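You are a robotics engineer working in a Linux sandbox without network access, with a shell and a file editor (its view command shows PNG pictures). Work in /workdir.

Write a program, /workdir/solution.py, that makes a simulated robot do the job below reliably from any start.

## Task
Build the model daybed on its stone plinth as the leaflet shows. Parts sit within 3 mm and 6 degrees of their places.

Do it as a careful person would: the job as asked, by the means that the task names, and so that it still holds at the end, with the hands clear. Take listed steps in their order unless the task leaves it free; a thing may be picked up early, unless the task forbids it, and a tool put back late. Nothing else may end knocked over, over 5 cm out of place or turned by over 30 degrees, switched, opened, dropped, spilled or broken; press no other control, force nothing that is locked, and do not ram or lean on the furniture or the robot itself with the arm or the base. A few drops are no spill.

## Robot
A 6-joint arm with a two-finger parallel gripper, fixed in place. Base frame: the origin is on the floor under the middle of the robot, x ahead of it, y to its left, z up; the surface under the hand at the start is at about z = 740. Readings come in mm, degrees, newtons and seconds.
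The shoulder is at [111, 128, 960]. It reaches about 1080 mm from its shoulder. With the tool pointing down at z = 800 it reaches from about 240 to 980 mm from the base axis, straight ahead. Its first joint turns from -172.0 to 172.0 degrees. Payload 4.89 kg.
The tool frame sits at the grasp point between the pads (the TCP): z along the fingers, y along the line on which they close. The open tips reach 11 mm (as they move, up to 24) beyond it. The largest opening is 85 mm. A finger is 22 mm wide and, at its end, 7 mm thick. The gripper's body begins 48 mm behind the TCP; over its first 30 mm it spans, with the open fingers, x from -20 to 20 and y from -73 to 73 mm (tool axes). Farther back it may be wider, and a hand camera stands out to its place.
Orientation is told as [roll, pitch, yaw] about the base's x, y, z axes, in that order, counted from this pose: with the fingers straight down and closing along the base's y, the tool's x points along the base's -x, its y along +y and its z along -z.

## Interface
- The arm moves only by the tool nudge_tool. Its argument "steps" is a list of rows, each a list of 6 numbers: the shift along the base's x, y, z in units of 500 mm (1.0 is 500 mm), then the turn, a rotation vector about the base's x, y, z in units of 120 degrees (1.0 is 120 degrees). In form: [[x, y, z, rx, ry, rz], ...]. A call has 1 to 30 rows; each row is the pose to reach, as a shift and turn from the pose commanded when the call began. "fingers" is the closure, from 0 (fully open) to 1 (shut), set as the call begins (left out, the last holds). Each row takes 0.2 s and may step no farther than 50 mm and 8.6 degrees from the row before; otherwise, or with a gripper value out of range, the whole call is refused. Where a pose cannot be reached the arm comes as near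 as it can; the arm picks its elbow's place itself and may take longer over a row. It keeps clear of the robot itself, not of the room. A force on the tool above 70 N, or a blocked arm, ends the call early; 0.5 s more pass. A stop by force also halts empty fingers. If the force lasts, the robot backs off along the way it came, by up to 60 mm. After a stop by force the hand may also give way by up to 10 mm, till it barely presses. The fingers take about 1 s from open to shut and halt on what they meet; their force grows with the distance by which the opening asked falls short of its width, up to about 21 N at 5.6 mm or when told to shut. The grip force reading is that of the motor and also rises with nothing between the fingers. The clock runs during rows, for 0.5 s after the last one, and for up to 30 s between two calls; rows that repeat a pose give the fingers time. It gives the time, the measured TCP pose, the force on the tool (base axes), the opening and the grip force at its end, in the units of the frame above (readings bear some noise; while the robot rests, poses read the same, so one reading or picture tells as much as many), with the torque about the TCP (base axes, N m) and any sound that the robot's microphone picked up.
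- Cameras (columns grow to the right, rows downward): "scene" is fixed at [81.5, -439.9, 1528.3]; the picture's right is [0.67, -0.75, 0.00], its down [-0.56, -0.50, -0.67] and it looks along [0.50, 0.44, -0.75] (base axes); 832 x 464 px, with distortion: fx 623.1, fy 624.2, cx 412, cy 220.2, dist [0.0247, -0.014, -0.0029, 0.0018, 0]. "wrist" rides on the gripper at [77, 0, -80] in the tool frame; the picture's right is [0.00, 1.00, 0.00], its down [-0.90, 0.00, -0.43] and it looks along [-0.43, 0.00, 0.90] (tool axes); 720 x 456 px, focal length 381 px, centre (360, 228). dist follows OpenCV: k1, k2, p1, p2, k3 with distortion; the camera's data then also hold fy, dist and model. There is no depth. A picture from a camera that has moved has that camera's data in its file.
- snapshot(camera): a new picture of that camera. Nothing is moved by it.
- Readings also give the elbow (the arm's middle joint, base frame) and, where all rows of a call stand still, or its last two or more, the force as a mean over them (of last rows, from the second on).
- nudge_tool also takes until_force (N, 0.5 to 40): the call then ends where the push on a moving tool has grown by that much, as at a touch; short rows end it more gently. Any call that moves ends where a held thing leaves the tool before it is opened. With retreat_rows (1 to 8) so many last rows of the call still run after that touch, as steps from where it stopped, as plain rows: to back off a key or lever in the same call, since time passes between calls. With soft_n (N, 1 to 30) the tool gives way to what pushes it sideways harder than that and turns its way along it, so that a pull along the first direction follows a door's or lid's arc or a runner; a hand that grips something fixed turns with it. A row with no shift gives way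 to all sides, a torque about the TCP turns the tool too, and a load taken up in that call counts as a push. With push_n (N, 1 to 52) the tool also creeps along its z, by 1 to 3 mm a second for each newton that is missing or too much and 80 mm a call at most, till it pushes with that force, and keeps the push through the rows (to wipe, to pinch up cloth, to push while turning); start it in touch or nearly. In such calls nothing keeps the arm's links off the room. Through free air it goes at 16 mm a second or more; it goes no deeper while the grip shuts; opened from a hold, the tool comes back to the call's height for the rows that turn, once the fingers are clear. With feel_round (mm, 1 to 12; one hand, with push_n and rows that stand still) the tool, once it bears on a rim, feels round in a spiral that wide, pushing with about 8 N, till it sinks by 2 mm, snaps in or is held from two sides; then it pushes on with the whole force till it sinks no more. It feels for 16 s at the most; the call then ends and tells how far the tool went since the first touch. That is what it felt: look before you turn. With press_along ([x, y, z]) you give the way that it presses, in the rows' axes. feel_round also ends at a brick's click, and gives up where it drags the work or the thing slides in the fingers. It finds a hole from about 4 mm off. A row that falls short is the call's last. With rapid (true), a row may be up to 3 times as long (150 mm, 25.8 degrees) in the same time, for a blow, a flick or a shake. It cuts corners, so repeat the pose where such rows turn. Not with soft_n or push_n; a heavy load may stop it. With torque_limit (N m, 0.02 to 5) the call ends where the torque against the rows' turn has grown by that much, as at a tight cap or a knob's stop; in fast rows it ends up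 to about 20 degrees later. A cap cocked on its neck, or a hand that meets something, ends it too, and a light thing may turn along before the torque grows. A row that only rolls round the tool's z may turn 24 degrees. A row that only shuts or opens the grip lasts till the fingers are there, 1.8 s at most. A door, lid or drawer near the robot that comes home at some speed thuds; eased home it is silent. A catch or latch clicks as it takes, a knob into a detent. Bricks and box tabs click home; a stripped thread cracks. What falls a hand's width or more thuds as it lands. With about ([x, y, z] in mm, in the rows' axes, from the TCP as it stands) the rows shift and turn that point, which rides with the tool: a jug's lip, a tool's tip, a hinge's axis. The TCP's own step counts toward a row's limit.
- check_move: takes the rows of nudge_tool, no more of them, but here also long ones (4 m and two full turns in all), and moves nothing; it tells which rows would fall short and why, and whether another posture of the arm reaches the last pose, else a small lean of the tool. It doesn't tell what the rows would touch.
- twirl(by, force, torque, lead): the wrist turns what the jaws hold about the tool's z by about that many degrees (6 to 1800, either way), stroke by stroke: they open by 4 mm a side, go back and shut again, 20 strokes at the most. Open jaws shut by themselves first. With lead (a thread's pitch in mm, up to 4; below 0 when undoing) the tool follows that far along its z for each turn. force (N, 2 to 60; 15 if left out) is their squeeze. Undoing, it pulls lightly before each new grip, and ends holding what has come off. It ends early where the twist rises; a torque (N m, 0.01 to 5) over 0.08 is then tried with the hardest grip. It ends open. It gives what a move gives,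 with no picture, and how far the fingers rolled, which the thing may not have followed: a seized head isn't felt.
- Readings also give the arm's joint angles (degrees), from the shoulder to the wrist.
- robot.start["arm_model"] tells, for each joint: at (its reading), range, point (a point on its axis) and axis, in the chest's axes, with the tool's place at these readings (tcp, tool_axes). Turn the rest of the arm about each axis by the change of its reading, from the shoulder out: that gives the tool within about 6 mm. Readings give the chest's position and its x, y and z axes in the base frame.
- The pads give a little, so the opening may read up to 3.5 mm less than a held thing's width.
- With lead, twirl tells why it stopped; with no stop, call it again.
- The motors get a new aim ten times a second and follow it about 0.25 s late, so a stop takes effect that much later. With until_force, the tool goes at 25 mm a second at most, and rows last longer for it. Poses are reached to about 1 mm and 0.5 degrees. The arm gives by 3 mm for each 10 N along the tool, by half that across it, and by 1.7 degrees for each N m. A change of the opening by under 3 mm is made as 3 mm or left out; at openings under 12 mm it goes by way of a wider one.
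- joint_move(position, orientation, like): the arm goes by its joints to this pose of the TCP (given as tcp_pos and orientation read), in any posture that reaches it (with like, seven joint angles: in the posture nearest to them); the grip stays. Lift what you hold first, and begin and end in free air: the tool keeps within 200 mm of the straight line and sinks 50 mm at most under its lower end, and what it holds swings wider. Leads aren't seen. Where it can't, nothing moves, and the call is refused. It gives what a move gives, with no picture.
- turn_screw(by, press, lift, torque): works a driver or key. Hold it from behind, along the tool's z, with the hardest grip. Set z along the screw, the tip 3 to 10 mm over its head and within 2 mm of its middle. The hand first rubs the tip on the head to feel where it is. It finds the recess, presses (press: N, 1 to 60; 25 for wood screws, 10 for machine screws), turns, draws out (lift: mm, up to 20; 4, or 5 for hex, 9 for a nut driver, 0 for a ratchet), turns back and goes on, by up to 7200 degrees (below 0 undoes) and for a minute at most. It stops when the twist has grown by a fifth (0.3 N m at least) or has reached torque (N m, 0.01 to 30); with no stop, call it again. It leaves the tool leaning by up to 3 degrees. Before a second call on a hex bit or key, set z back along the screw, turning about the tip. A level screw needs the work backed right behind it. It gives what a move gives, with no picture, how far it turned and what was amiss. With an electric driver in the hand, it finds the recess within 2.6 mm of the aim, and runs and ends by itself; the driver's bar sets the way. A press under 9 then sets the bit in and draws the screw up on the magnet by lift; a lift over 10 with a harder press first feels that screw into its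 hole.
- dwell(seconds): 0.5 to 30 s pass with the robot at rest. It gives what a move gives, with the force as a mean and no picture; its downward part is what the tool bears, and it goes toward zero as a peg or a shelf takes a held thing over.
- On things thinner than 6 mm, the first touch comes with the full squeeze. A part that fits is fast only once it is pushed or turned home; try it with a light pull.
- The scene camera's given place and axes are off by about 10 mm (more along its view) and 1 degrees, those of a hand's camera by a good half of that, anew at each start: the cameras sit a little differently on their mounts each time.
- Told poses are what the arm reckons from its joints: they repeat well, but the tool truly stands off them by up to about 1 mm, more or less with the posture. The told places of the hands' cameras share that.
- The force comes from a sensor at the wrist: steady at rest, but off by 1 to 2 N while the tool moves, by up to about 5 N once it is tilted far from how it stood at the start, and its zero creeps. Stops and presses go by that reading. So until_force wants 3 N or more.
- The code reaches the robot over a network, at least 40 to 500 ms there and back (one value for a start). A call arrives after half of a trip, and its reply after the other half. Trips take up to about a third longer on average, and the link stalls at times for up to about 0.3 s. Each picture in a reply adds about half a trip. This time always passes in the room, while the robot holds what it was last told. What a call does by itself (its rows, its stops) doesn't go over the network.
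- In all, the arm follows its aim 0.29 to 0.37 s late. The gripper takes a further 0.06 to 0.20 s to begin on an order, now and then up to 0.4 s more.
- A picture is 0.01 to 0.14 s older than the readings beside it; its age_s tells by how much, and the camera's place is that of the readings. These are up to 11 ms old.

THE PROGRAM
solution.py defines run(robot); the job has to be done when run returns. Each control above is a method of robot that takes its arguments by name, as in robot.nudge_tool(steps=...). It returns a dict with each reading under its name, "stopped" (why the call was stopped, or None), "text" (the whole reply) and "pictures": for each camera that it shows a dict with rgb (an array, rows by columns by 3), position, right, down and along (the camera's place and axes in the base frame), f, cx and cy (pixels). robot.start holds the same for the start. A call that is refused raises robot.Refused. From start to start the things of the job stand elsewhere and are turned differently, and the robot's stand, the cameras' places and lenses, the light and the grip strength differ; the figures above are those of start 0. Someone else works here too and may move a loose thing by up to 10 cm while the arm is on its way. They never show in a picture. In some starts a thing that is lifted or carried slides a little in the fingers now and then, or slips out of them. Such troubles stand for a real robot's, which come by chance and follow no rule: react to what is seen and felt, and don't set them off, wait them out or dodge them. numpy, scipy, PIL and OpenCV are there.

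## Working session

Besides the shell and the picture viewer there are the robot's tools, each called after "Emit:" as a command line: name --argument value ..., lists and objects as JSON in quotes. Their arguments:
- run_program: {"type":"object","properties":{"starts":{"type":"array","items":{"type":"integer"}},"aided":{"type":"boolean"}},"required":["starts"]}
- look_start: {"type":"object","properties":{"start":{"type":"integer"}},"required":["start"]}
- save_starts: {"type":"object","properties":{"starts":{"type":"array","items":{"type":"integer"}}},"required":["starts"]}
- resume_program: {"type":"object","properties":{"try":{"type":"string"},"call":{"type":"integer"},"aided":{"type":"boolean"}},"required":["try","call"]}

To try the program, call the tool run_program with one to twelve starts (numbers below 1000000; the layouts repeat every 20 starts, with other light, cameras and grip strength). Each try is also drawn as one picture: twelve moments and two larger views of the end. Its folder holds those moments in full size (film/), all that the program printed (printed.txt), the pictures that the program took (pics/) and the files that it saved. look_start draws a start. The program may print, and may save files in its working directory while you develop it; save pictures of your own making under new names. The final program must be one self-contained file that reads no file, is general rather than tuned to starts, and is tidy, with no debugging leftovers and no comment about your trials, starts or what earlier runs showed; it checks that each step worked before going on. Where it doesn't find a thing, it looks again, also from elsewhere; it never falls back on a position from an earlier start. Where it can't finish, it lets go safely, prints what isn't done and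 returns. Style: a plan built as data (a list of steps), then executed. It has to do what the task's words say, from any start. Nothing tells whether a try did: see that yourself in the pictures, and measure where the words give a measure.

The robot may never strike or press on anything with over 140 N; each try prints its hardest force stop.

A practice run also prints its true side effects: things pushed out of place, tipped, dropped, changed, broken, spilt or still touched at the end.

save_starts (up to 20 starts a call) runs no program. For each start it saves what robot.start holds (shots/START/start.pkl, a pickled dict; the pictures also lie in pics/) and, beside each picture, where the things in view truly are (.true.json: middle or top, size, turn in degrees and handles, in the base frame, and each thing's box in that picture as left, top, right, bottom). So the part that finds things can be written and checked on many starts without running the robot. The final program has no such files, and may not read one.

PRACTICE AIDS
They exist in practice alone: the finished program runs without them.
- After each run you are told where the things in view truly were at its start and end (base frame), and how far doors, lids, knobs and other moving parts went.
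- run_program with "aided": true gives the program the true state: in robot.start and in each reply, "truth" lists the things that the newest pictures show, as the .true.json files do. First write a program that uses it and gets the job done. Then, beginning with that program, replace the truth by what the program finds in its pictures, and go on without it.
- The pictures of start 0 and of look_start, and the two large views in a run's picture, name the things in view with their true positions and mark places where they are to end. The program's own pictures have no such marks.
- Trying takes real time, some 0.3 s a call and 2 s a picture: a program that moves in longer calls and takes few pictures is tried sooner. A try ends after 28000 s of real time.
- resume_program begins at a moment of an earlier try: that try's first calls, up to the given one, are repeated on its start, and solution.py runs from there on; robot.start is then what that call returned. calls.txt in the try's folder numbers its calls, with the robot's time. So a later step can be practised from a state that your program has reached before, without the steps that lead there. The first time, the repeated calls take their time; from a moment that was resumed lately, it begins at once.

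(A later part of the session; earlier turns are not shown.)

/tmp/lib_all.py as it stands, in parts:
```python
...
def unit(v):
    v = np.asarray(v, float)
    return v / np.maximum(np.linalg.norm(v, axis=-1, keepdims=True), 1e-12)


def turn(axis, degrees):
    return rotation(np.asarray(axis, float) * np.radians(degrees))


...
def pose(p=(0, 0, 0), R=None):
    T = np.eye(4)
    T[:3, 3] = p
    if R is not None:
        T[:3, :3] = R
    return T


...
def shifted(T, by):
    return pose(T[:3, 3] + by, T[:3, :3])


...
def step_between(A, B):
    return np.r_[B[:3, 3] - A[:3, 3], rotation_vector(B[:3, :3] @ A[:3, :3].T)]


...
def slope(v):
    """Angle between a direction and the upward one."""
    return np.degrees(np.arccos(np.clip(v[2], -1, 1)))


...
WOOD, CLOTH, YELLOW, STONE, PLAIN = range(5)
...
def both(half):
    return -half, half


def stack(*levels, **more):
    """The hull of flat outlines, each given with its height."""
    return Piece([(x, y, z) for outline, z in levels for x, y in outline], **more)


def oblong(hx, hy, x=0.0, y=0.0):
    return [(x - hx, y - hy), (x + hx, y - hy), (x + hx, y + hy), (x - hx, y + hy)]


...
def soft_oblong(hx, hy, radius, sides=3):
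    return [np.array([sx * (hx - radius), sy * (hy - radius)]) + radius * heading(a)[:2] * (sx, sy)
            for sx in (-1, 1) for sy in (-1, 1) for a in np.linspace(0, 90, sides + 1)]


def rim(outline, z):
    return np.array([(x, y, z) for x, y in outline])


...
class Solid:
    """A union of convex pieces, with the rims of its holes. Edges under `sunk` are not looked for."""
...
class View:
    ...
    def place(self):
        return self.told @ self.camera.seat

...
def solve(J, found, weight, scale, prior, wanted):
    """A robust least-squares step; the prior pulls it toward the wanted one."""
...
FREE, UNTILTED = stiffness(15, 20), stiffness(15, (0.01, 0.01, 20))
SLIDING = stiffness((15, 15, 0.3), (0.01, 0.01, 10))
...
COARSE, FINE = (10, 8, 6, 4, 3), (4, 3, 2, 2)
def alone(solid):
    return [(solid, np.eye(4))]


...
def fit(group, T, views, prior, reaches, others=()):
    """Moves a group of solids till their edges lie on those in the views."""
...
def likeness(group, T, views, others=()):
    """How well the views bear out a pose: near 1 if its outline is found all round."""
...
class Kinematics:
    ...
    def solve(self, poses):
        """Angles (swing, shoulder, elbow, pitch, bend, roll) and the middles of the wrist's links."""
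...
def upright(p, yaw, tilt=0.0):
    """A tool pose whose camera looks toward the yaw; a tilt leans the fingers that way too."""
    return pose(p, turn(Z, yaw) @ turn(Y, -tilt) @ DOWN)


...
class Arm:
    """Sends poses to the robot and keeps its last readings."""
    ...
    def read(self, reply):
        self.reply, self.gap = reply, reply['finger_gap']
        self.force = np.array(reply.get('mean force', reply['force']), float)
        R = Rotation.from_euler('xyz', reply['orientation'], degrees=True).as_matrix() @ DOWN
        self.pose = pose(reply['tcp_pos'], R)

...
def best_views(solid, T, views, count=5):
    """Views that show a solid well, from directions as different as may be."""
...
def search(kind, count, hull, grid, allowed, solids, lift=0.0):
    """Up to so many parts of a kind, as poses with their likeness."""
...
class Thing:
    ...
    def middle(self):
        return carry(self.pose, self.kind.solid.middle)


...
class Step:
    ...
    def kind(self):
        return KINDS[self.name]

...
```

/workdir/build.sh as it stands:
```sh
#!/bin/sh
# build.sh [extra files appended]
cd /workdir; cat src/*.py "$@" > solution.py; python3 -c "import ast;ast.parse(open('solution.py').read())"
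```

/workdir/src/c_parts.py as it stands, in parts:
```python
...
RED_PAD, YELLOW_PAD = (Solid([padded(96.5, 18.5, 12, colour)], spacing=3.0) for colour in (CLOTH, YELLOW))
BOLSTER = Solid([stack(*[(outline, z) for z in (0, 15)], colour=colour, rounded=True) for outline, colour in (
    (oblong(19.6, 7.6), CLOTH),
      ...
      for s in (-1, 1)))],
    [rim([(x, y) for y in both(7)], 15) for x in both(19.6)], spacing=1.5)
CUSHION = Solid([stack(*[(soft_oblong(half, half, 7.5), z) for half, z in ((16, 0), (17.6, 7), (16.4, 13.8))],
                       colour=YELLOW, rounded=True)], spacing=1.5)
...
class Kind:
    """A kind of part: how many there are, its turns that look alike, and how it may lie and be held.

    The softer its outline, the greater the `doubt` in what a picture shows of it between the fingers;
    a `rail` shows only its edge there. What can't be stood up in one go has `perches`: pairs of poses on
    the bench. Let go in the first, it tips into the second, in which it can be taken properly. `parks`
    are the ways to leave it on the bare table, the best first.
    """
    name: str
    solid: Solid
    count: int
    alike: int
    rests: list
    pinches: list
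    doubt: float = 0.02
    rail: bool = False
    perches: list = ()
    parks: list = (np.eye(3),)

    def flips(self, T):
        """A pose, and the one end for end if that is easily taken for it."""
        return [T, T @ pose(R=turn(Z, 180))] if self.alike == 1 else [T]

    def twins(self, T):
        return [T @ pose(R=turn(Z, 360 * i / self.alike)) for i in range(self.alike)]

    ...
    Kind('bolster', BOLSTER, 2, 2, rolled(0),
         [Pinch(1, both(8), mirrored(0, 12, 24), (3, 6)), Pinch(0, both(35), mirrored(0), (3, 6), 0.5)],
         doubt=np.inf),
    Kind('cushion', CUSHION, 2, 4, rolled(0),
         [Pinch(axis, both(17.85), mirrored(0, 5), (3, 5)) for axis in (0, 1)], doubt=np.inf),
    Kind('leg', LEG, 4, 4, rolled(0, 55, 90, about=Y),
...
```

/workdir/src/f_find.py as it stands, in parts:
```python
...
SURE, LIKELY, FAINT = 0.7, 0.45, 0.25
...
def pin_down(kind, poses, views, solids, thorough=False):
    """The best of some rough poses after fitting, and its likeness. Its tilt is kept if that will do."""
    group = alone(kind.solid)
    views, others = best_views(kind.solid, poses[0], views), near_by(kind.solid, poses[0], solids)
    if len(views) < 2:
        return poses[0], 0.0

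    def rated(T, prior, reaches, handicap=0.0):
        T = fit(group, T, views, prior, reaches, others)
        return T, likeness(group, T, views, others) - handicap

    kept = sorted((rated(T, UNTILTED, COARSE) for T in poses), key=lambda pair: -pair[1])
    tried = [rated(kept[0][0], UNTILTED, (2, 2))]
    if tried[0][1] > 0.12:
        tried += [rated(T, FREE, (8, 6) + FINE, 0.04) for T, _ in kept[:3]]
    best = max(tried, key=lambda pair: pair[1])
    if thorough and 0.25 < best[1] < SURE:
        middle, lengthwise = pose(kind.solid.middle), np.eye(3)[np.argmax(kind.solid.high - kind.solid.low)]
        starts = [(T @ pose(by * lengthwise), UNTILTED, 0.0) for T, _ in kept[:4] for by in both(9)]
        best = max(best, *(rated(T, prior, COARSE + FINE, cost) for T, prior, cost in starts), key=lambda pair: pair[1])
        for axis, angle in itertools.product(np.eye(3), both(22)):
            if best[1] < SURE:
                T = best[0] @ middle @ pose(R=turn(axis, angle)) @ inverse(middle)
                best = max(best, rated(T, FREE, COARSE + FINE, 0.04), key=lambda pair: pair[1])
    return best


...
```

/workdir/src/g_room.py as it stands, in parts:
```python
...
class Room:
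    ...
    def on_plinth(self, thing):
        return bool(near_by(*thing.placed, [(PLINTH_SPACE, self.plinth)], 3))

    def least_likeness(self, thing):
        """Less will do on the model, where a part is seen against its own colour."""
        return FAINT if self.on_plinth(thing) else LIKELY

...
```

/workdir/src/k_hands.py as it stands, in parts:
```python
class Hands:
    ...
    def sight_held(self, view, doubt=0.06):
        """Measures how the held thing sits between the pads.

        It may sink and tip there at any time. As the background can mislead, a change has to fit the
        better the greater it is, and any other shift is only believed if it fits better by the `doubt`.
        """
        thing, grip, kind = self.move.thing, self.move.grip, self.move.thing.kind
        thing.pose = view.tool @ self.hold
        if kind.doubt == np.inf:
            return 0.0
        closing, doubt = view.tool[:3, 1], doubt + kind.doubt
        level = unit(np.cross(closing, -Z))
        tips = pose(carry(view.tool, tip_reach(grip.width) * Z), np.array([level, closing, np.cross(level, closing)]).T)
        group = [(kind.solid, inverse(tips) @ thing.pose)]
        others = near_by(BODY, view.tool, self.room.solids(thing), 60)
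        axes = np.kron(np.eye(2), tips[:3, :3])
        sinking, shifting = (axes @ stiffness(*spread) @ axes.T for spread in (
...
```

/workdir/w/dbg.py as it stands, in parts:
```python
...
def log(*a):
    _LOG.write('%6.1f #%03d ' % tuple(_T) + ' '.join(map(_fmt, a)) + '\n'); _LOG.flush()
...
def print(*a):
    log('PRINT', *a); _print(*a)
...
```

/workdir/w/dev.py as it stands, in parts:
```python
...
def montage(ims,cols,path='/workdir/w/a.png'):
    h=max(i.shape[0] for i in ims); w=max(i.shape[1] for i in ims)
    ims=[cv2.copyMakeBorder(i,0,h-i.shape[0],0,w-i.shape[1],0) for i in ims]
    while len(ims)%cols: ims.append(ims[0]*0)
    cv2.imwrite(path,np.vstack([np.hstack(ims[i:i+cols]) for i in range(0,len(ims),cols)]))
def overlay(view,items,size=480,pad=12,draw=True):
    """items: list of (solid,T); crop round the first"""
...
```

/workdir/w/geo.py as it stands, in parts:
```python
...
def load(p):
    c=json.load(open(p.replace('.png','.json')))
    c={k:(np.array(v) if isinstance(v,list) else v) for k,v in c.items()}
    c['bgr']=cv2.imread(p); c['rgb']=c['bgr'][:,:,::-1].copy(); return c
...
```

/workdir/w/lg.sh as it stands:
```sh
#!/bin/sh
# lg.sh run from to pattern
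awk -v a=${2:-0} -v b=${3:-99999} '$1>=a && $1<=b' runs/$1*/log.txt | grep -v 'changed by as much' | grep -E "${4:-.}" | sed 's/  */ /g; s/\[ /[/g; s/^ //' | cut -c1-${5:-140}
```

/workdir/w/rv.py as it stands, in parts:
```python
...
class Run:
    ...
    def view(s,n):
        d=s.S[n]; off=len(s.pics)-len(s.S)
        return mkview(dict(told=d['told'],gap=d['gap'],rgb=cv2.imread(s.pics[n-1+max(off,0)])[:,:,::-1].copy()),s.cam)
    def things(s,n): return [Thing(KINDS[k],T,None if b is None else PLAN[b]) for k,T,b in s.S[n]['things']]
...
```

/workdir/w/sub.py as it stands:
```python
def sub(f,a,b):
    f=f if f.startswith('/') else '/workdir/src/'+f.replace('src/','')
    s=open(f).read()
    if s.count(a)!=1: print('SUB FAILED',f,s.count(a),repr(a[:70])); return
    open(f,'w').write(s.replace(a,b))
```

```bash
cd /workdir && w/lg.sh 015_start24 738 830 'STEP|confirm|check cush|PRINT|found'; echo; w/lg.sh 015_start26 800 830 'STEP|confirm|check bols|PRINT|found'; echo;  w/lg.sh 015_start27 735 760 'STEP|confirm|check bols|PRINT|found'; w/lg.sh 015_start27 785 860 'STEP|confirm|check low|PRINT|found|took|lost|inspect'; grep -A14 '!travel' runs/015_start27/log.txt | head -30;  grep -A14 '369.4.*!travel' runs/015_start26/log.txt | head -16; python3 w/rv.py 015_start24 140 145 160 165 -w 2
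```

```text
739.2 #139 STEP cushion (-50 0 76) from [554. -291. 747.] cost 0.1 w36 tip[0, 0, 3] tilt 0/0 gaps 54/48 drop 0.0
745.5 #140 confirm [-0.74 0.89 -0.02] 1.00 0.41
745.5 #140 PRINT Trying again: the cushion is not where it was
759.4 #144 check cushion [553.84 -291.34 746.9 ] [-0.42 0.25 -2.1 0. -0. 0.94] 0.63
759.4 #144 STEP cushion (-50 0 76) from [553. -291. 747.] cost 0.1 w36 tip[0, 0, 3] tilt 0/0 gaps 54/48 drop 0.0
765.0 #145 confirm [-0.2 0.65 -0. ] 0.75 0.42
765.0 #145 PRINT Trying again: the cushion is not where it was
778.9 #149 check cushion [553.41 -291.09 746.9 ] [0.03 -0.07 -2.21 0. -0. -0.26] 0.64
778.9 #149 STEP cushion (-50 0 76) from [553. -291. 747.] cost 0.1 w36 tip[0, 0, 3] tilt 0/0 gaps 54/48 drop 0.0
783.6 #150 confirm [-0.38 0.77 -0.02] 1.11 0.43
783.6 #150 PRINT Trying again: the cushion is not where it was
797.4 #154 check cushion [553.44 -291.17 746.9 ] [0.06 0.03 -2.2 -0. -0. 0.02] 0.63
797.4 #154 STEP cushion (-50 0 76) from [553. -291. 747.] cost 0.1 w36 tip[0, 0, 3] tilt 0/0 gaps 54/48 drop 0.0
802.6 #155 confirm [-0.25 0.69 -0.01] 2.01 0.42
802.6 #155 PRINT Trying again: the cushion is not where it was
816.6 #159 check cushion [553.5 -291.14 746.9 ] [-0.05 0.05 -1.98 0. -0. 0.13] 0.66
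816.6 #159 STEP cushion (-50 0 76) from [351. -177. 747.] cost 0.1 w36 tip[0, 0, 3] tilt 0/0 gaps 54/48 drop 0.0
822.9 #160 confirm [-0.04 0.85 0.03] 1.54 0.52

803.7 #161 STEP bolster (86 0 76) from [507. -165. 747.] cost 1.0 w70 tip[0, 0, 3] tilt 4/10 gaps 85/82 drop 0.0
810.0 #162 confirm [1.36 0.81 -0.02] 0.16 0.33
810.0 #162 PRINT Trying again: the bolster is not where it was
823.3 #166 check bolster [507.29 -165.37 746.8 ] [0.12 -0.31 -2.07 -3.86 9.11 -0.09] 0.67
823.3 #166 STEP bolster (86 0 76) from [509. -165. 745.] cost 0.3 w16 tip[0, 0, 6] tilt 4/0 gaps 34/28 drop 0.0
827.2 #167 confirm [0.09 -0.36 0.01] 0.79 0.63

736.7 #125 STEP bolster (86 0 76) from [204. -490. 748.] cost 0.1 w16 tip[0, 0, 3] tilt 0/0 gaps 34/28 drop 0.0
742.6 #126 confirm [0.25 0.21 -0.05] 0.54 0.43
742.6 #126 PRINT Trying again: the bolster is not where it was
757.2 #130 check bolster [204.25 -489.98 747.5 ] [0.61 -0.07 -1.77 -0. -0. 0.68] 0.71
757.2 #130 STEP bolster (86 0 76) from [205. -490. 748.] cost 0.1 w16 tip[0, 0, 3] tilt 0/0 gaps 34/28 drop 0.0
785.0 #135 inspect [0.19 -0.15 -0.44 0.4 0.5 -0.2 ] 0.49 0.50
785.0 #135 STEP low table (0 0 76) from [215. -706. 752.] cost 0.3 w46 tip[0, 0, 16] tilt 0/0 gaps 64/58 drop 0.0
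790.3 #136 confirm [0.65 -0.41 -0.52] 0.11 0.87
796.7 #136 took short 0.25 error [0.06 -0.5 -0.15] gap 0.00 force [-0.28 -0.23 -0.4 ]
796.7 #136 !lost low table [215.93 -705.79 751.48] goal [506.39 -461.71 815.58] gap 0.00
801.0 #136 PRINT Trying again: the low table is not in the fingers
817.5 #140 found low table [160.37 -636.81 752. ] 134 tilt 0 0.92
817.5 #140 STEP low table (0 0 76) from [160. -637. 752.] cost 0.3 w46 tip[0, 0, 12] tilt 0/0 gaps 64/58 drop 0.0
822.4 #141 confirm [0.44 -0.52 -0.46] 0.05 0.80
828.8 #141 took short -0.01 error [0.11 -0.16 0.19] gap 45.40 force [-0.31 -0.12 -0.19]
844.9 #145 inspect [-0.43 -0.07 -0.96 0.33 0.54 0.25] 0.33 0.57
844.9 #145 STEP cushion (-50 0 76) from [463. -700. 747.] cost 0.1 w36 tip[0, 0, 3] tilt 0/0 gaps 54/48 drop 0.0
850.0 #146 confirm [-0.09 0.64 -0.01] 0.54 0.62
856.0 #146 took short 0.15 error [0.14 -0.53 0.15] gap 35.50 force [-0.08 -0.05 -0.16]
 275.9 #051   !travel [56.73 34.71  0.48 -0.   -0.    0.  ] [ 0.7 -0.7 -0.5] t: 275.9
tcp_pos: [36.9, -563.9, 833.3]
orientation: [0.2, -19.8, -90.0]
force: [0.7, -0.7, -0.5]
wrist_torque: [0.13, 0.16, -0.04]
finger_gap: 70.4
gripper_force: 29.5
joint angles: [-109.0, 21.1, 0.0, 125.5, 165.4, 83.5, -17.9]
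elbow: [16.9, -147.0, 1356.0]
out of reach, approached as far as the a
 275.9 #051 PRINT Trying again: the arm was stopped on its way
 281.2 #052     held [-0.   -0.   -0.01  0.    0.13  0.  ] 0.92 0.92 0.94
 287.4 #052   !stopped stopped in row 7: the force on the tool changed by as much as was asked; the commanded pose now lies on the row's line, as far along as the tool got
 287.4 #052     set down 0.10 [ 0.6 -0.9  0.4]
 290.9 #052 STEP short apron (-104.40 0 34) None
--
 305.8 #054   !travel [58.81 36.61 -0.39  0.   -0.   -0.  ] [ 1.  -0.4 -0.4] t: 305.8
tcp_pos: [38.9, -562.0, 832.3]
orientation: [0.2, -20.9, -90.2]
force: [1.0, -0.4, -0.4]
wrist_torque: [0.1, 0.21, -0.04]
finger_gap: 70.4
gripper_force: 29.4
joint angles: [-108.9, 21.2, 0.0, 126.5, 167.6, 83.3, -17.5]
elbow: [17.0, -148.0, 1355.9]
out of reach, approached as far as the ar
 305.8 #054 PRINT Trying again: the arm was stopped on its way
 311.2 #055     held [-0.   -0.    0.04  0.   -0.02 -0.  ] 0.90 0.88 0.90
 315.6 #055     set down 0.88 [0.2 0.1 4.1]
 319.1 #055 STEP short apron (-104.40 0 34) None
 369.4 #078   !travel [-1.02  2.41 -0.49  0.06 -0.02 -0.02] [-3.5 -2.7  2. ] t: 369.4
tcp_pos: [461.2, 333.0, 820.9]
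orientation: [-8.1, 63.6, 141.6]
force: [-3.5, -2.7, 2.0]
wrist_torque: [0.33, 0.03, 0.55]
finger_gap: 69.5
gripper_force: 29.1
joint angles: [48.3, 43.2, 0.0, 124.0, 190.7, 151.4, -112.3]
elbow: [247.9, 221.9, 1270.1]
out of reach, approached as far as the ar
 369.4 #078 PRINT Trying again: the arm was stopped on its way
 376.0 #079     held [-0.    0.   -0.03  0.   -0.2  -0.  ] 0.85 0.84 0.83
 379.9 #079   !stopped stopped in row 7: the force on the tool changed by as much as was asked; the commanded pose now lies on the row's line, as far along as the tool got
 379.9 #079     set down 0.00 [-1.6 -1.8  2.2]
 383.1 #079 STEP short apron (104.40 0 34) None
```

View /workdir/w/a.png

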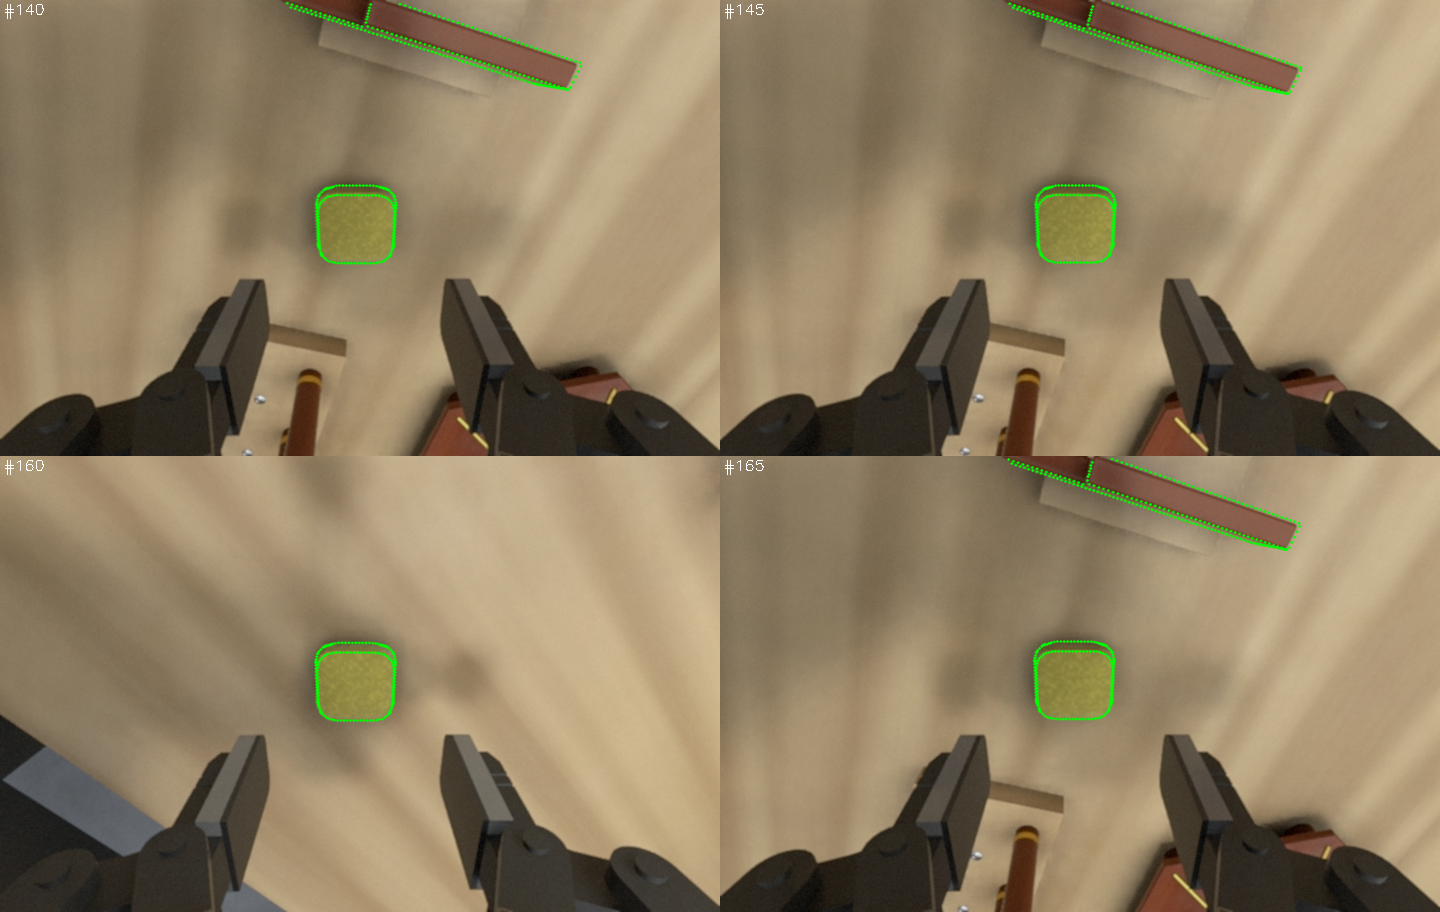

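```bash
cd /workdir && cat > w/t13.py <<'EOF'
exec(open('/workdir/w/rv.py').read().split("if __name__")[0])
ims=[]
for run,ns,name in (('015_start24',(140,142,144),'cushion'),('015_start26',(162,164,166),'bolster'),('014_start0',(124,),'cushion'),('015_start27',(126,),'bolster')):
    R=Run(run)
    for n in ns:
        v=R.view(n); c=v.place[:3,3]+v.place[:3,2]*(v.place[2,3]-747)/-v.place[2,2]
        t=min([t for t in R.things(n) if t.kind.name==name],key=lambda t:np.linalg.norm(t.middle-c))
        ims+= [overlay(v,[t.placed],300,draw=False),overlay(v,[t.placed],300)]
montage(ims,4)
EOF
python3 w/t13.py
```

```text
(no output)
```

View /workdir/w/a.png

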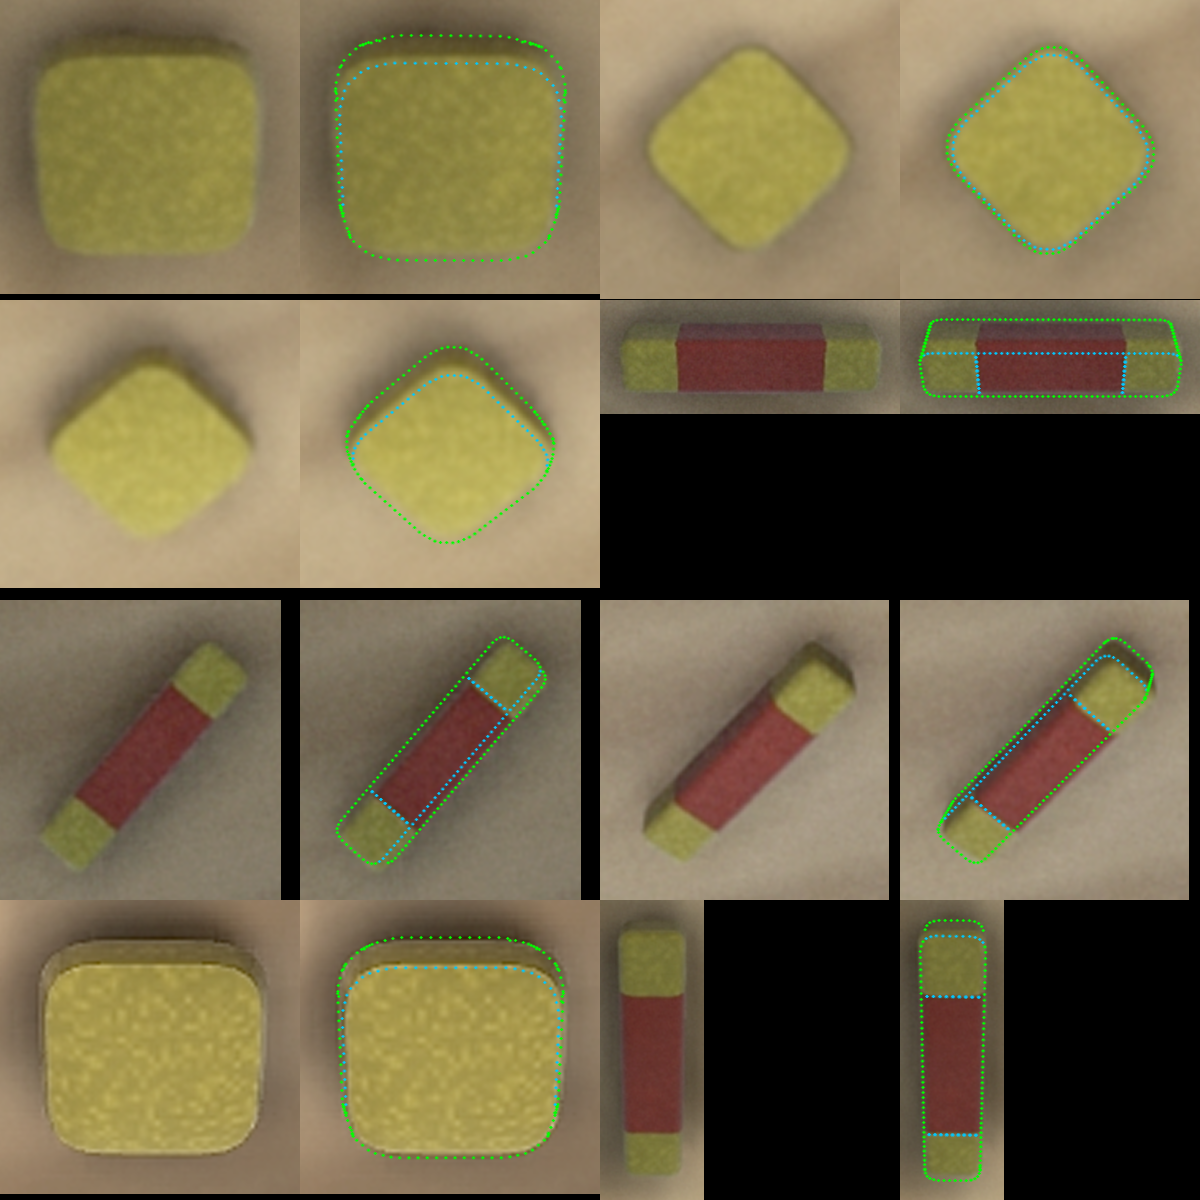

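```bash
cd /workdir && cat > w/t13.py <<'EOF'
exec(open('/workdir/w/rv.py').read().split("if __name__")[0])
import re
cases={'cushion':[],'bolster':[]}
for run in ('015_start24','015_start26','015_start27','015_start28','014_start0','014_start14','013_start16','012_start3','013_start10'):
    R=Run(run); L=open(R.dir+'/log.txt').read().split('\n')
    surv=[R.view(n) for n in range(13,29)]
    seen=set()
    for l in L:
        m=re.search(r'#(\d+) STEP (cushion|bolster).*from \[\s*(\S+)\s+(\S+)',l)
        if not m: continue
        n=int(m[1])+1; p=np.array([float(m[3]),float(m[4])]); key=tuple((p/30).round())
        if key in seen or n not in R.S: continue
        seen.add(key)
        t=min([t for t in R.things(n) if t.kind.name==m[2]],key=lambda t:np.linalg.norm(t.middle[:2]-p))
        if abs(t.pose[2,3]-740)>0.5 or slope(t.pose[:3,2])>1: continue
        cases[m[2]].append((t.pose,[R.view(n)],best_views(*t.placed,surv,4)))
print({k:len(v) for k,v in cases.items()})
def rate(solid,cs):
    a,b,dz=[],[],[]
    for T,near,far in cs:
        g=alone(solid)
        a.append(likeness(g,fit(g,T,near,SLIDING,FINE),near)); 
        P=fit(g,T,far,UNTILTED,FINE); b.append(likeness(g,P,far)); dz.append(P[2,3]-740)
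    return 'near %.2f min %.2f far %.2f min %.2f dz %.2f'%(np.mean(a),min(a),np.mean(b),min(b),np.mean(dz))
for lv,r in ((((16,0),(17.6,7),(16.4,13.8)),7.5),(((16,0),(17.0,7),(16.4,13.8)),7.5),(((15.5,0),(16.8,7),(16.2,13.8)),7.5),(((16,0),(17,7),(16.6,13.5)),8),(((16.5,0),(16.6,13.5)),7.5),(((16.5,0),(16.6,13.5)),8.5),(((16.5,0),(17,13)),8),(((16,0),(17.3,7),(16.8,13)),8.5),(((17,0),(16.8,13.8)),8)):
    s=Solid([stack(*[(soft_oblong(h,h,r),z) for h,z in lv],colour=YELLOW,rounded=True)],spacing=1.5)
    print(lv,r,rate(s,cases['cushion']))
for hx,hy,h,r in ((34.5,7.6,15,3),(34,7.2,15,3),(34,7.2,14.5,3),(33.6,7.2,14.5,3),(34,7.4,14.5,4),(34,7,14.5,4),(34.2,7.4,14.2,4)):
    s=Solid([stack(*[(outline, z) for z in (0, h)], colour=colour, rounded=True) for outline, colour in (
    (oblong(19.6, hy), CLOTH),
    *(([(s * x, y) for x, y in soft_oblong(hx, hy, r, 2) if x > 0] + [(s * 19.6, y) for y in both(hy)], YELLOW)
      for s in (-1, 1)))],
    [rim([(x, y) for y in both(hy-.6)], h) for x in both(19.6)], spacing=1.5)
    print(hx,hy,h,r,rate(s,cases['bolster']))
EOF
python3 w/t13.py
```

```text
{'cushion': 18, 'bolster': 17}
((16, 0), (17.6, 7), (16.4, 13.8)) 7.5 near 0.57 min 0.41 far 0.66 min -0.07 dz -1.92
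((16, 0), (17.0, 7), (16.4, 13.8)) 7.5 near 0.57 min 0.45 far 0.68 min -0.06 dz -1.94
((15.5, 0), (16.8, 7), (16.2, 13.8)) 7.5 near 0.60 min 0.43 far 0.66 min -0.06 dz -1.60
((16, 0), (17, 7), (16.6, 13.5)) 8 near 0.56 min 0.45 far 0.68 min -0.06 dz -1.71
((16.5, 0), (16.6, 13.5)) 7.5 near 0.55 min 0.43 far 0.67 min -0.06 dz -1.66
((16.5, 0), (16.6, 13.5)) 8.5 near 0.58 min 0.45 far 0.67 min -0.06 dz -1.62
((16.5, 0), (17, 13)) 8 near 0.44 min 0.35 far 0.64 min -0.05 dz -1.49
((16, 0), (17.3, 7), (16.8, 13)) 8.5 near 0.60 min 0.45 far 0.67 min -0.06 dz -1.52
((17, 0), (16.8, 13.8)) 8 near 0.48 min 0.30 far 0.65 min -0.06 dz -2.11
34.5 7.6 15 3 near 0.60 min 0.43 far 0.75 min 0.63 dz -0.99
34 7.2 15 3 near 0.53 min 0.41 far 0.76 min 0.65 dz -1.03
34 7.2 14.5 3 near 0.52 min 0.39 far 0.77 min 0.66 dz -0.63
33.6 7.2 14.5 3 near 0.53 min 0.43 far 0.76 min 0.65 dz -0.62
34 7.4 14.5 4 near 0.58 min 0.41 far 0.77 min 0.67 dz -0.59
34 7 14.5 4 near 0.47 min 0.39 far 0.75 min 0.64 dz -0.57
34.2 7.4 14.2 4 near 0.58 min 0.45 far 0.78 min 0.67 dz -0.36
```

```bash
cd /workdir && python3 - <<'EOF'
exec(open('w/sub.py').read())
sub('c_parts.py','''    The softer its outline, the greater the `doubt` in what a picture shows of it between the fingers;
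    a `rail` shows only its edge there. What can't''','''    The rounder its edges, the greater the `doubt` in what a picture shows of it between the fingers;
    a `rail` shows only its edge there, and a `soft` part has no sharp outline at all. What can't''')
sub('c_parts.py','''    rail: bool = False
''','''    rail: bool = False
    soft: bool = False
''')
sub('c_parts.py','''(3, 6), 0.5)],
         doubt=np.inf),''','''(3, 6), 0.5)],
         soft=True),''')
sub('c_parts.py','''for axis in (0, 1)], doubt=np.inf),''','''for axis in (0, 1)], soft=True),''')
sub('c_parts.py','''soft_oblong(half, half, 7.5), z) for half, z in ((16, 0), (17.6, 7), (16.4, 13.8))''','''soft_oblong(half, half, 8.2), z) for half, z in ((16, 0), (17.4, 7), (16.5, 13.3))''')
sub('c_parts.py','''for z in (0, 15)], colour=colour''','''for z in (0, 14.5)], colour=colour''')
sub('c_parts.py','''for y in both(7)], 15)''','''for y in both(7)], 14.5)''')
sub('k_hands.py','''if kind.doubt == np.inf:''','''if kind.soft:''')
sub('g_room.py','''        """Less will do on the model, where a part is seen against its own colour."""
        return FAINT if self.on_plinth(thing) else LIKELY''','''        """Less will do for a soft part, and on the model, where a part is seen against its own colour."""
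        return FAINT if thing.kind.soft or self.on_plinth(thing) else LIKELY''')
sub('f_find.py','''    group = alone(kind.solid)
    views, others = best_views''','''    group, tilting = alone(kind.solid), 0.15 if kind.soft else 0.04
    views, others = best_views''')
sub('f_find.py','''(8, 6) + FINE, 0.04)''','''(8, 6) + FINE, tilting)''')
sub('f_find.py','''COARSE + FINE, 0.04), key''','''COARSE + FINE, tilting), key''')
EOF
awk '$2>262 && $2<280' runs/015_start27/calls.txt; awk '$2>360 && $2<372' runs/015_start26/calls.txt
python3 - <<'EOF'
import pickle
s=pickle.load(open('/workdir/shots/7/start.pkl','rb'))
print(s['arm_model']); print(s.keys())
EOF
cat > w/e4.py <<'EOF'

def run(robot):
    arm=Arm(robot)
    print(robot.start['text'])
    def chk(T):
        s=step_between(arm.pose,T)
        r=robot.check_move(steps=[[*map(float, s[:3] / 500), *map(float, np.degrees(s[3:]) / 120)]])
        return r
    r=chk(shifted(arm.pose,np.array([-57,-35,0.]))); print({k:v for k,v in r.items() if k!='pictures'})
    for p in ((-20,-600,833),(-20,-600,1000),(-100,-700,833),(0,-450,833),(60,-400,833),(-150,-500,833),(100,-300,833)):
      for tilt in (0,20):
        T=upright(p,-90,tilt); print(p,tilt,arm.kin.solve(T[None])[0].round(),chk(T)['text'][:330])
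EOF
./build.sh w/e4.py
```

```text
125 263.6 s nudge_tool
126 263.8 s snapshot
127 265.8 s nudge_tool
128 267.5 s nudge_tool
129 269.5 s nudge_tool
130 271.2 s nudge_tool
131 271.5 s snapshot
132 275.9 s nudge_tool
133 277.4 s nudge_tool
205 360.4 s nudge_tool
206 362.1 s nudge_tool
207 363.7 s nudge_tool
208 363.8 s snapshot
209 369.4 s nudge_tool
210 370.4 s nudge_tool
{'at': [-51.64, -1.25, 0.0, 99.57, 98.35, 90.0, -51.64], 'range': [[-170.0, 170.0], [-95.0, 112.0], [0.0, 0.0], [2.0, 164.0], [-66.0, 273.0], [-170.0, 170.0], [-175.0, 175.0]], 'point': [[60.0, 0.0, 0.0], [168.2, 85.6, 0.0], [168.2, 85.6, 0.0], [59.7, 11.6, 424.9], [300.5, -292.5, 368.1], [400.1, -213.7, 368.1], [462.2, -292.1, 268.2]], 'axis': [[0.0, 0.0, 1.0], [0.7841, 0.6207, 0.0], [0.0, 0.0, 0.0], [0.7841, 0.6207, 0.0], [-0.7841, -0.6207, 0.0], [-0.6207, 0.7841, -0.0005], [0.0004, -0.0004, -1.0]], 'slides': [False, False, False, False, False, False, False], 'tcp': [462.2, -292.2, 126.2], 'tool_axes': [[-1.0, 0.0, -0.0004], [0.0, 1.0, -0.0004], [0.0004, -0.0004, -1.0]]}
dict_keys(['stopped', 'text', 't', 'tcp_pos', 'orientation', 'force', 'wrist_torque', 'finger_gap', 'gripper_force', 'joint angles', 'elbow', 'chest position', 'chest axes', 'pictures', 'arm_model'])
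```

Emit:
resume_program --try "015_start27" --call 131

```text
start 27: the program ran to its end; ended at 276 s after 15 calls; force stops 0; side effects: db short0 is still touched; picture: runs/016_start27/film.png
truly, at the start (base frame, mm): stone plinth middle [508.0, -461.0, 748.0], turned -135.0 degrees; model leg middle [270.0, -776.0, 770.0], turned 33.0 degrees; model leg middle [564.0, -832.0, 770.0], turned 30.0 degrees; model leg middle [304.0, -807.0, 770.0], turned 115.0 degrees; model leg middle [423.0, -399.0, 770.0], turned -43.0 degrees; short apron middle [468.0, -914.0, 751.0], turned -158.0 degrees; long apron middle [369.0, -300.0, 751.0], turned -173.0 degrees; short apron middle [433.0, -749.0, 754.0], turned 39.0 degrees; long apron middle [624.0, -578.0, 756.0], turned -135.0 degrees; seat frame middle [698.0, -359.0, 746.0], turned -45.0 degrees; yellow model pad middle [722.0, -208.0, 746.0], turned 128.0 degrees; red model pad middle [833.0, -209.0, 746.0], turned -39.0 degrees; model backrest middle [663.0, -617.0, 764.0], turned -135.0 degrees; model armrest middle [310.0, -616.0, 760.0], turned -45.0 degrees; model armrest middle [278.0, -648.0, 760.0], turned -45.0 degrees; model bolster middle [205.0, -490.0, 747.0], turned -74.0 degrees
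truly, at the end (base frame, mm): stone plinth middle [508.0, -461.0, 748.0], turned -135.0 degrees; model leg middle [613.0, -419.0, 776.0], turned 45.0 degrees; model leg middle [402.0, -503.0, 776.0], turned -135.0 degrees; model leg middle [549.0, -356.0, 776.0], turned 135.0 degrees; short apron middle [468.0, -915.0, 810.0], turned -158.0 degrees; long apron middle [369.0, -300.0, 751.0], turned -173.0 degrees; short apron middle [433.0, -749.0, 754.0], turned 39.0 degrees; long apron middle [624.0, -578.0, 756.0], turned -135.0 degrees; seat frame middle [698.0, -359.0, 746.0], turned -45.0 degrees; yellow model pad middle [722.0, -208.0, 746.0], turned 128.0 degrees; red model pad middle [833.0, -209.0, 746.0], turned -39.0 degrees; model backrest middle [663.0, -617.0, 764.0], turned -135.0 degrees; model armrest middle [310.0, -616.0, 760.0], turned -45.0 degrees; model armrest middle [278.0, -648.0, 760.0], turned -45.0 degrees; model bolster middle [205.0, -490.0, 747.0], turned -74.0 degrees; model cushion middle [367.0, -709.0, 747.0], turned 35.0 degrees
20, -600, 1000) 0 [[-110.   16.   92.  109.   90.  -20.]] would fall short: row 1 (row 1: the arm would meet the robot's body; short by 14.0 mm and 1.0 degrees; no clear posture reaches the last pose from here; it does with the tool turned by [0.0, 15.0, 0.0] degrees about the base axes)
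(-20, -600, 1000) 20 [[-114.    9.  109.  136.   82.  -22.]] every row is in reach
(-100, -700, 833) 0 [[-114.   40.   82.  122.   90.  -24.]] every row is in reach
(-100, -700, 833) 20 [[-117.   36.   99.  153.   81.  -25.]] would fall short: row 1 (row 1: the arm would meet the robot's body; short by 31.0 mm and 1.0 degrees; no clear posture reaches the last pose from here; it does with the tool turned by [0.0, 14.0, -5.0] degrees about the base axes)
(0, -450, 833) 0 [[-115.   11.  129.  140.   90.  -25.]] every row is in reach
(0, -450, 833) 20 [[-120.   10.  143.  170.   80.  -29.]] would fall short: row 1 (row 1: the arm would meet the robot's body; short by 67.0 mm and 3.0 degrees; no clear posture reaches the last pose from here; it does with the tool turned by [0.0, 28.0, -10.0] degrees about the base axes)
(60, -400, 833) 0 [[-110.    5.  137.  142.   90.  -20.]] would fall short: row 1 (row 1: the arm would meet the robot's body; short by 11.0 mm and 1.0 degrees; no clear posture reaches the last pose from here; it does with the tool turned by [0.0, 15.0, 0.0] degrees about the base axes)
(60, -400, 833) 20 [[-115.    4.  151.  173.   82.  -24.]] would fall short: row 1 (row 1: the arm would meet the robot's body; short by 60.0 mm and 2.0 degrees; no clear posture reaches the last pose from here; it does with the tool turned by [0.0, 14.0, -5.0] degrees about the base axes)
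(-150, -500, 833) 0 [[-127.   21.  115.  136.   90.  -37.]] would fall short: row 1 (row 1: the arm would meet the robot's body; short by 181.0 mm and 7.0 degrees; no clear posture reaches the last pose from here)
(-150, -500, 833) 20 [[-133.   19.  128.  162.   76.  -42.]] would fall short: row 1 (row 1: the arm would meet the robot's body; short by 210.0 mm and 6.0 degrees; no clear posture reaches the last pose from here)
(100, -300, 833) 0 [[-109.  -11.  151.  141.   90.  -19.]] every row is in reach
(100, -300, 833) 20 [[-117.  -16.  166.  168.   81.  -26.]] would fall short: row 1 (row 1: the arm would meet the robot's body; short by 47.0 mm and 1.0 degrees; no clear posture reaches the last pose from here; it does with the tool turned by [11.0, 10.0, -4.0] degrees about the base axes)
```

```bash
cd /workdir && cat > w/e4.py <<'EOF'

import pickle,re
def run(robot):
    arm=Arm(robot); m=robot.start['arm_model']; chest=np.array(robot.start['chest position'])
    def fk(q):
        T=np.eye(4)
        for i in range(7):
            if i==2: continue
            p=np.array(m['point'][i]); T=T@pose(p,turn(unit(m['axis'][i]),q[i]-m['at'][i]))@pose(-p)
        return pose(chest)@T@pose(m['tcp'],Rotation.from_matrix(np.array(m['tool_axes']).T).as_matrix())
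    q0=np.array(robot.start['joint angles']); print(q0,step_between(fk(q0),arm.pose))
    rng=np.random.default_rng(0); out=[]
    for i in range(260):
        q1=np.array([rng.uniform(-60,50),rng.uniform(5,55),0,rng.uniform(70,150),rng.uniform(130,230),rng.choice([-1,1])*rng.uniform(0,72)+90,rng.uniform(-170,170)])
        if i%10==0: q1[4]=rng.uniform(-50,20); q1[3]=rng.uniform(20,80)
        if i%20==1: q1[:]=q0; q1[0]=rng.choice([-150,150]); q1[1]=rng.uniform(-10,50)
        mid=q1.copy(); mid[4]=min(q1[4],110) if q1[4]>50 else 60
        qs=[q0+(mid-q0)*t for t in np.linspace(0.1,1,10)]+[mid+(q1-mid)*t for t in np.linspace(0.05,1,20)]
        Ts=[fk(q) for q in qs]
        rows=[[*map(float, s[:3] / 500), *map(float, np.degrees(s[3:]) / 120)] for s in (step_between(arm.pose,T) for T in Ts)]
        try: t=robot.check_move(steps=rows)['text']
        except robot.Refused as e: t='refused '+str(e)
        out.append((qs,Ts,t))
    pickle.dump((out,m,chest),open('probe.pkl','wb'))
EOF
./build.sh w/e4.py
```

```text
(no output)
```

Emit:
resume_program --try "014_start0" --call 1

```text
start 0: the program crashed; ended at 2 s after 0 calls; force stops 0; side effects: none; picture: runs/017_start0/film.png
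truly, at the start (base frame, mm): stone plinth middle [574.0, 81.0, 748.0], turned -91.0 degrees; model leg middle [697.0, -79.0, 770.0], turned 59.0 degrees; model leg middle [596.0, -344.0, 770.0], turned -73.0 degrees; model leg middle [818.0, -234.0, 770.0], turned -10.0 degrees; model leg middle [423.0, 185.0, 770.0], turned -143.0 degrees; short apron middle [561.0, -242.0, 751.0], turned -1.0 degrees; long apron middle [700.0, 83.0, 756.0], turned -90.0 degrees; short apron middle [815.0, -142.0, 761.0], turned -90.0 degrees; long apron middle [750.0, 83.0, 756.0], turned -90.0 degrees; seat frame middle [604.0, 307.0, 746.0], turned -5.0 degrees; yellow model pad middle [653.0, 415.0, 746.0], turned 3.0 degrees; red model pad middle [608.0, 500.0, 746.0], turned 1.0 degrees; model backrest middle [805.0, 83.0, 764.0], turned -90.0 degrees; model armrest middle [555.0, -166.0, 760.0], turned 0.0 degrees; model armrest middle [555.0, -212.0, 760.0], turned 0.0 degrees; model bolster middle [676.0, -182.0, 747.0], turned -48.0 degrees
truly, at the end (base frame, mm): stone plinth middle [574.0, 81.0, 748.0], turned -91.0 degrees; model leg middle [697.0, -79.0, 770.0], turned 59.0 degrees; model leg middle [596.0, -344.0, 770.0], turned -73.0 degrees; model leg middle [818.0, -234.0, 770.0], turned -10.0 degrees; model leg middle [423.0, 185.0, 770.0], turned -143.0 degrees; short apron middle [561.0, -242.0, 751.0], turned -1.0 degrees; long apron middle [700.0, 83.0, 756.0], turned -90.0 degrees; short apron middle [815.0, -142.0, 761.0], turned -90.0 degrees; long apron middle [750.0, 83.0, 756.0], turned -90.0 degrees; seat frame middle [604.0, 307.0, 746.0], turned -5.0 degrees; yellow model pad middle [653.0, 415.0, 746.0], turned 3.0 degrees; red model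 pad middle [608.0, 500.0, 746.0], turned 1.0 degrees; model backrest middle [805.0, 83.0, 764.0], turned -90.0 degrees; model armrest middle [555.0, -166.0, 760.0], turned 0.0 degrees; model armrest middle [555.0, -212.0, 760.0], turned 0.0 degrees; model bolster middle [676.0, -182.0, 747.0], turned -48.0 degrees
Traceback (most recent call last):
  File "solution.py", line 2159, in run
    arm=Arm(robot); m=robot.start['arm_model']; chest=np.array(robot.start['chest position'])
  File "solution.py", line 827, in __init__
    self.camera = Camera(table_chroma(robot.start['pictures']['wrist']['rgb']))
                                      ~~~~~~~~~~~~~~~~~~~~~~~^^^^^^^^^
KeyError: 'wrist'
```

```bash
cd /workdir && sed -i "s/    arm=Arm(robot); m=/    robot.start['pictures']={'wrist':robot.snapshot(camera='wrist')['pictures']['wrist']}; arm=Arm(robot); m=/" w/e4.py && ./build.sh w/e4.py
```

```text
(no output)
```

Emit:
resume_program --try "014_start0" --call 1

```text
start 0: the program ran to its end; ended at 104 s after 261 calls; force stops 0; side effects: none; picture: runs/018_start0/film.png
truly, at the start (base frame, mm): stone plinth middle [574.0, 81.0, 748.0], turned -91.0 degrees; model leg middle [697.0, -79.0, 770.0], turned 59.0 degrees; model leg middle [596.0, -344.0, 770.0], turned -73.0 degrees; model leg middle [818.0, -234.0, 770.0], turned -10.0 degrees; model leg middle [423.0, 185.0, 770.0], turned -143.0 degrees; short apron middle [561.0, -242.0, 751.0], turned -1.0 degrees; long apron middle [700.0, 83.0, 756.0], turned -90.0 degrees; short apron middle [815.0, -142.0, 761.0], turned -90.0 degrees; long apron middle [750.0, 83.0, 756.0], turned -90.0 degrees; seat frame middle [604.0, 307.0, 746.0], turned -5.0 degrees; yellow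 model pad middle [653.0, 415.0, 746.0], turned 3.0 degrees; red model pad middle [608.0, 500.0, 746.0], turned 1.0 degrees; model backrest middle [805.0, 83.0, 764.0], turned -90.0 degrees; model armrest middle [555.0, -166.0, 760.0], turned 0.0 degrees; model armrest middle [555.0, -212.0, 760.0], turned 0.0 degrees; model bolster middle [676.0, -182.0, 747.0], turned -48.0 degrees
truly, at the end (base frame, mm): stone plinth middle [574.0, 81.0, 748.0], turned -91.0 degrees; model leg middle [697.0, -79.0, 770.0], turned 59.0 degrees; model leg middle [596.0, -344.0, 770.0], turned -73.0 degrees; model leg middle [818.0, -234.0, 770.0], turned -10.0 degrees; model leg middle [423.0, 185.0, 770.0], turned -143.0 degrees; short apron middle [561.0, -242.0, 751.0], turned -1.0 degrees; long apron middle [700.0, 83.0, 756.0], turned -90.0 degrees; short apron middle [815.0, -142.0, 761.0], turned -90.0 degrees; long apron middle [750.0, 83.0, 756.0], turned -90.0 degrees; seat frame middle [604.0, 307.0, 746.0], turned -5.0 degrees; yellow model pad middle [653.0, 415.0, 746.0], turned 3.0 degrees; red model pad middle [608.0, 500.0, 746.0], turned 1.0 degrees; model backrest middle [805.0, 83.0, 764.0], turned -90.0 degrees; model armrest middle [555.0, -166.0, 760.0], turned 0.0 degrees; model armrest middle [555.0, -212.0, 760.0], turned 0.0 degrees; model bolster middle [676.0, -182.0, 747.0], turned -48.0 degrees
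[-11.6   3.2   0.   92.4  78.8  94.4 -13.6] [ 2.84257706e-01 -1.77831389e-01  1.65368272e-01  2.27497860e-04
 -8.64968643e-04 -3.59308229e-04]
```

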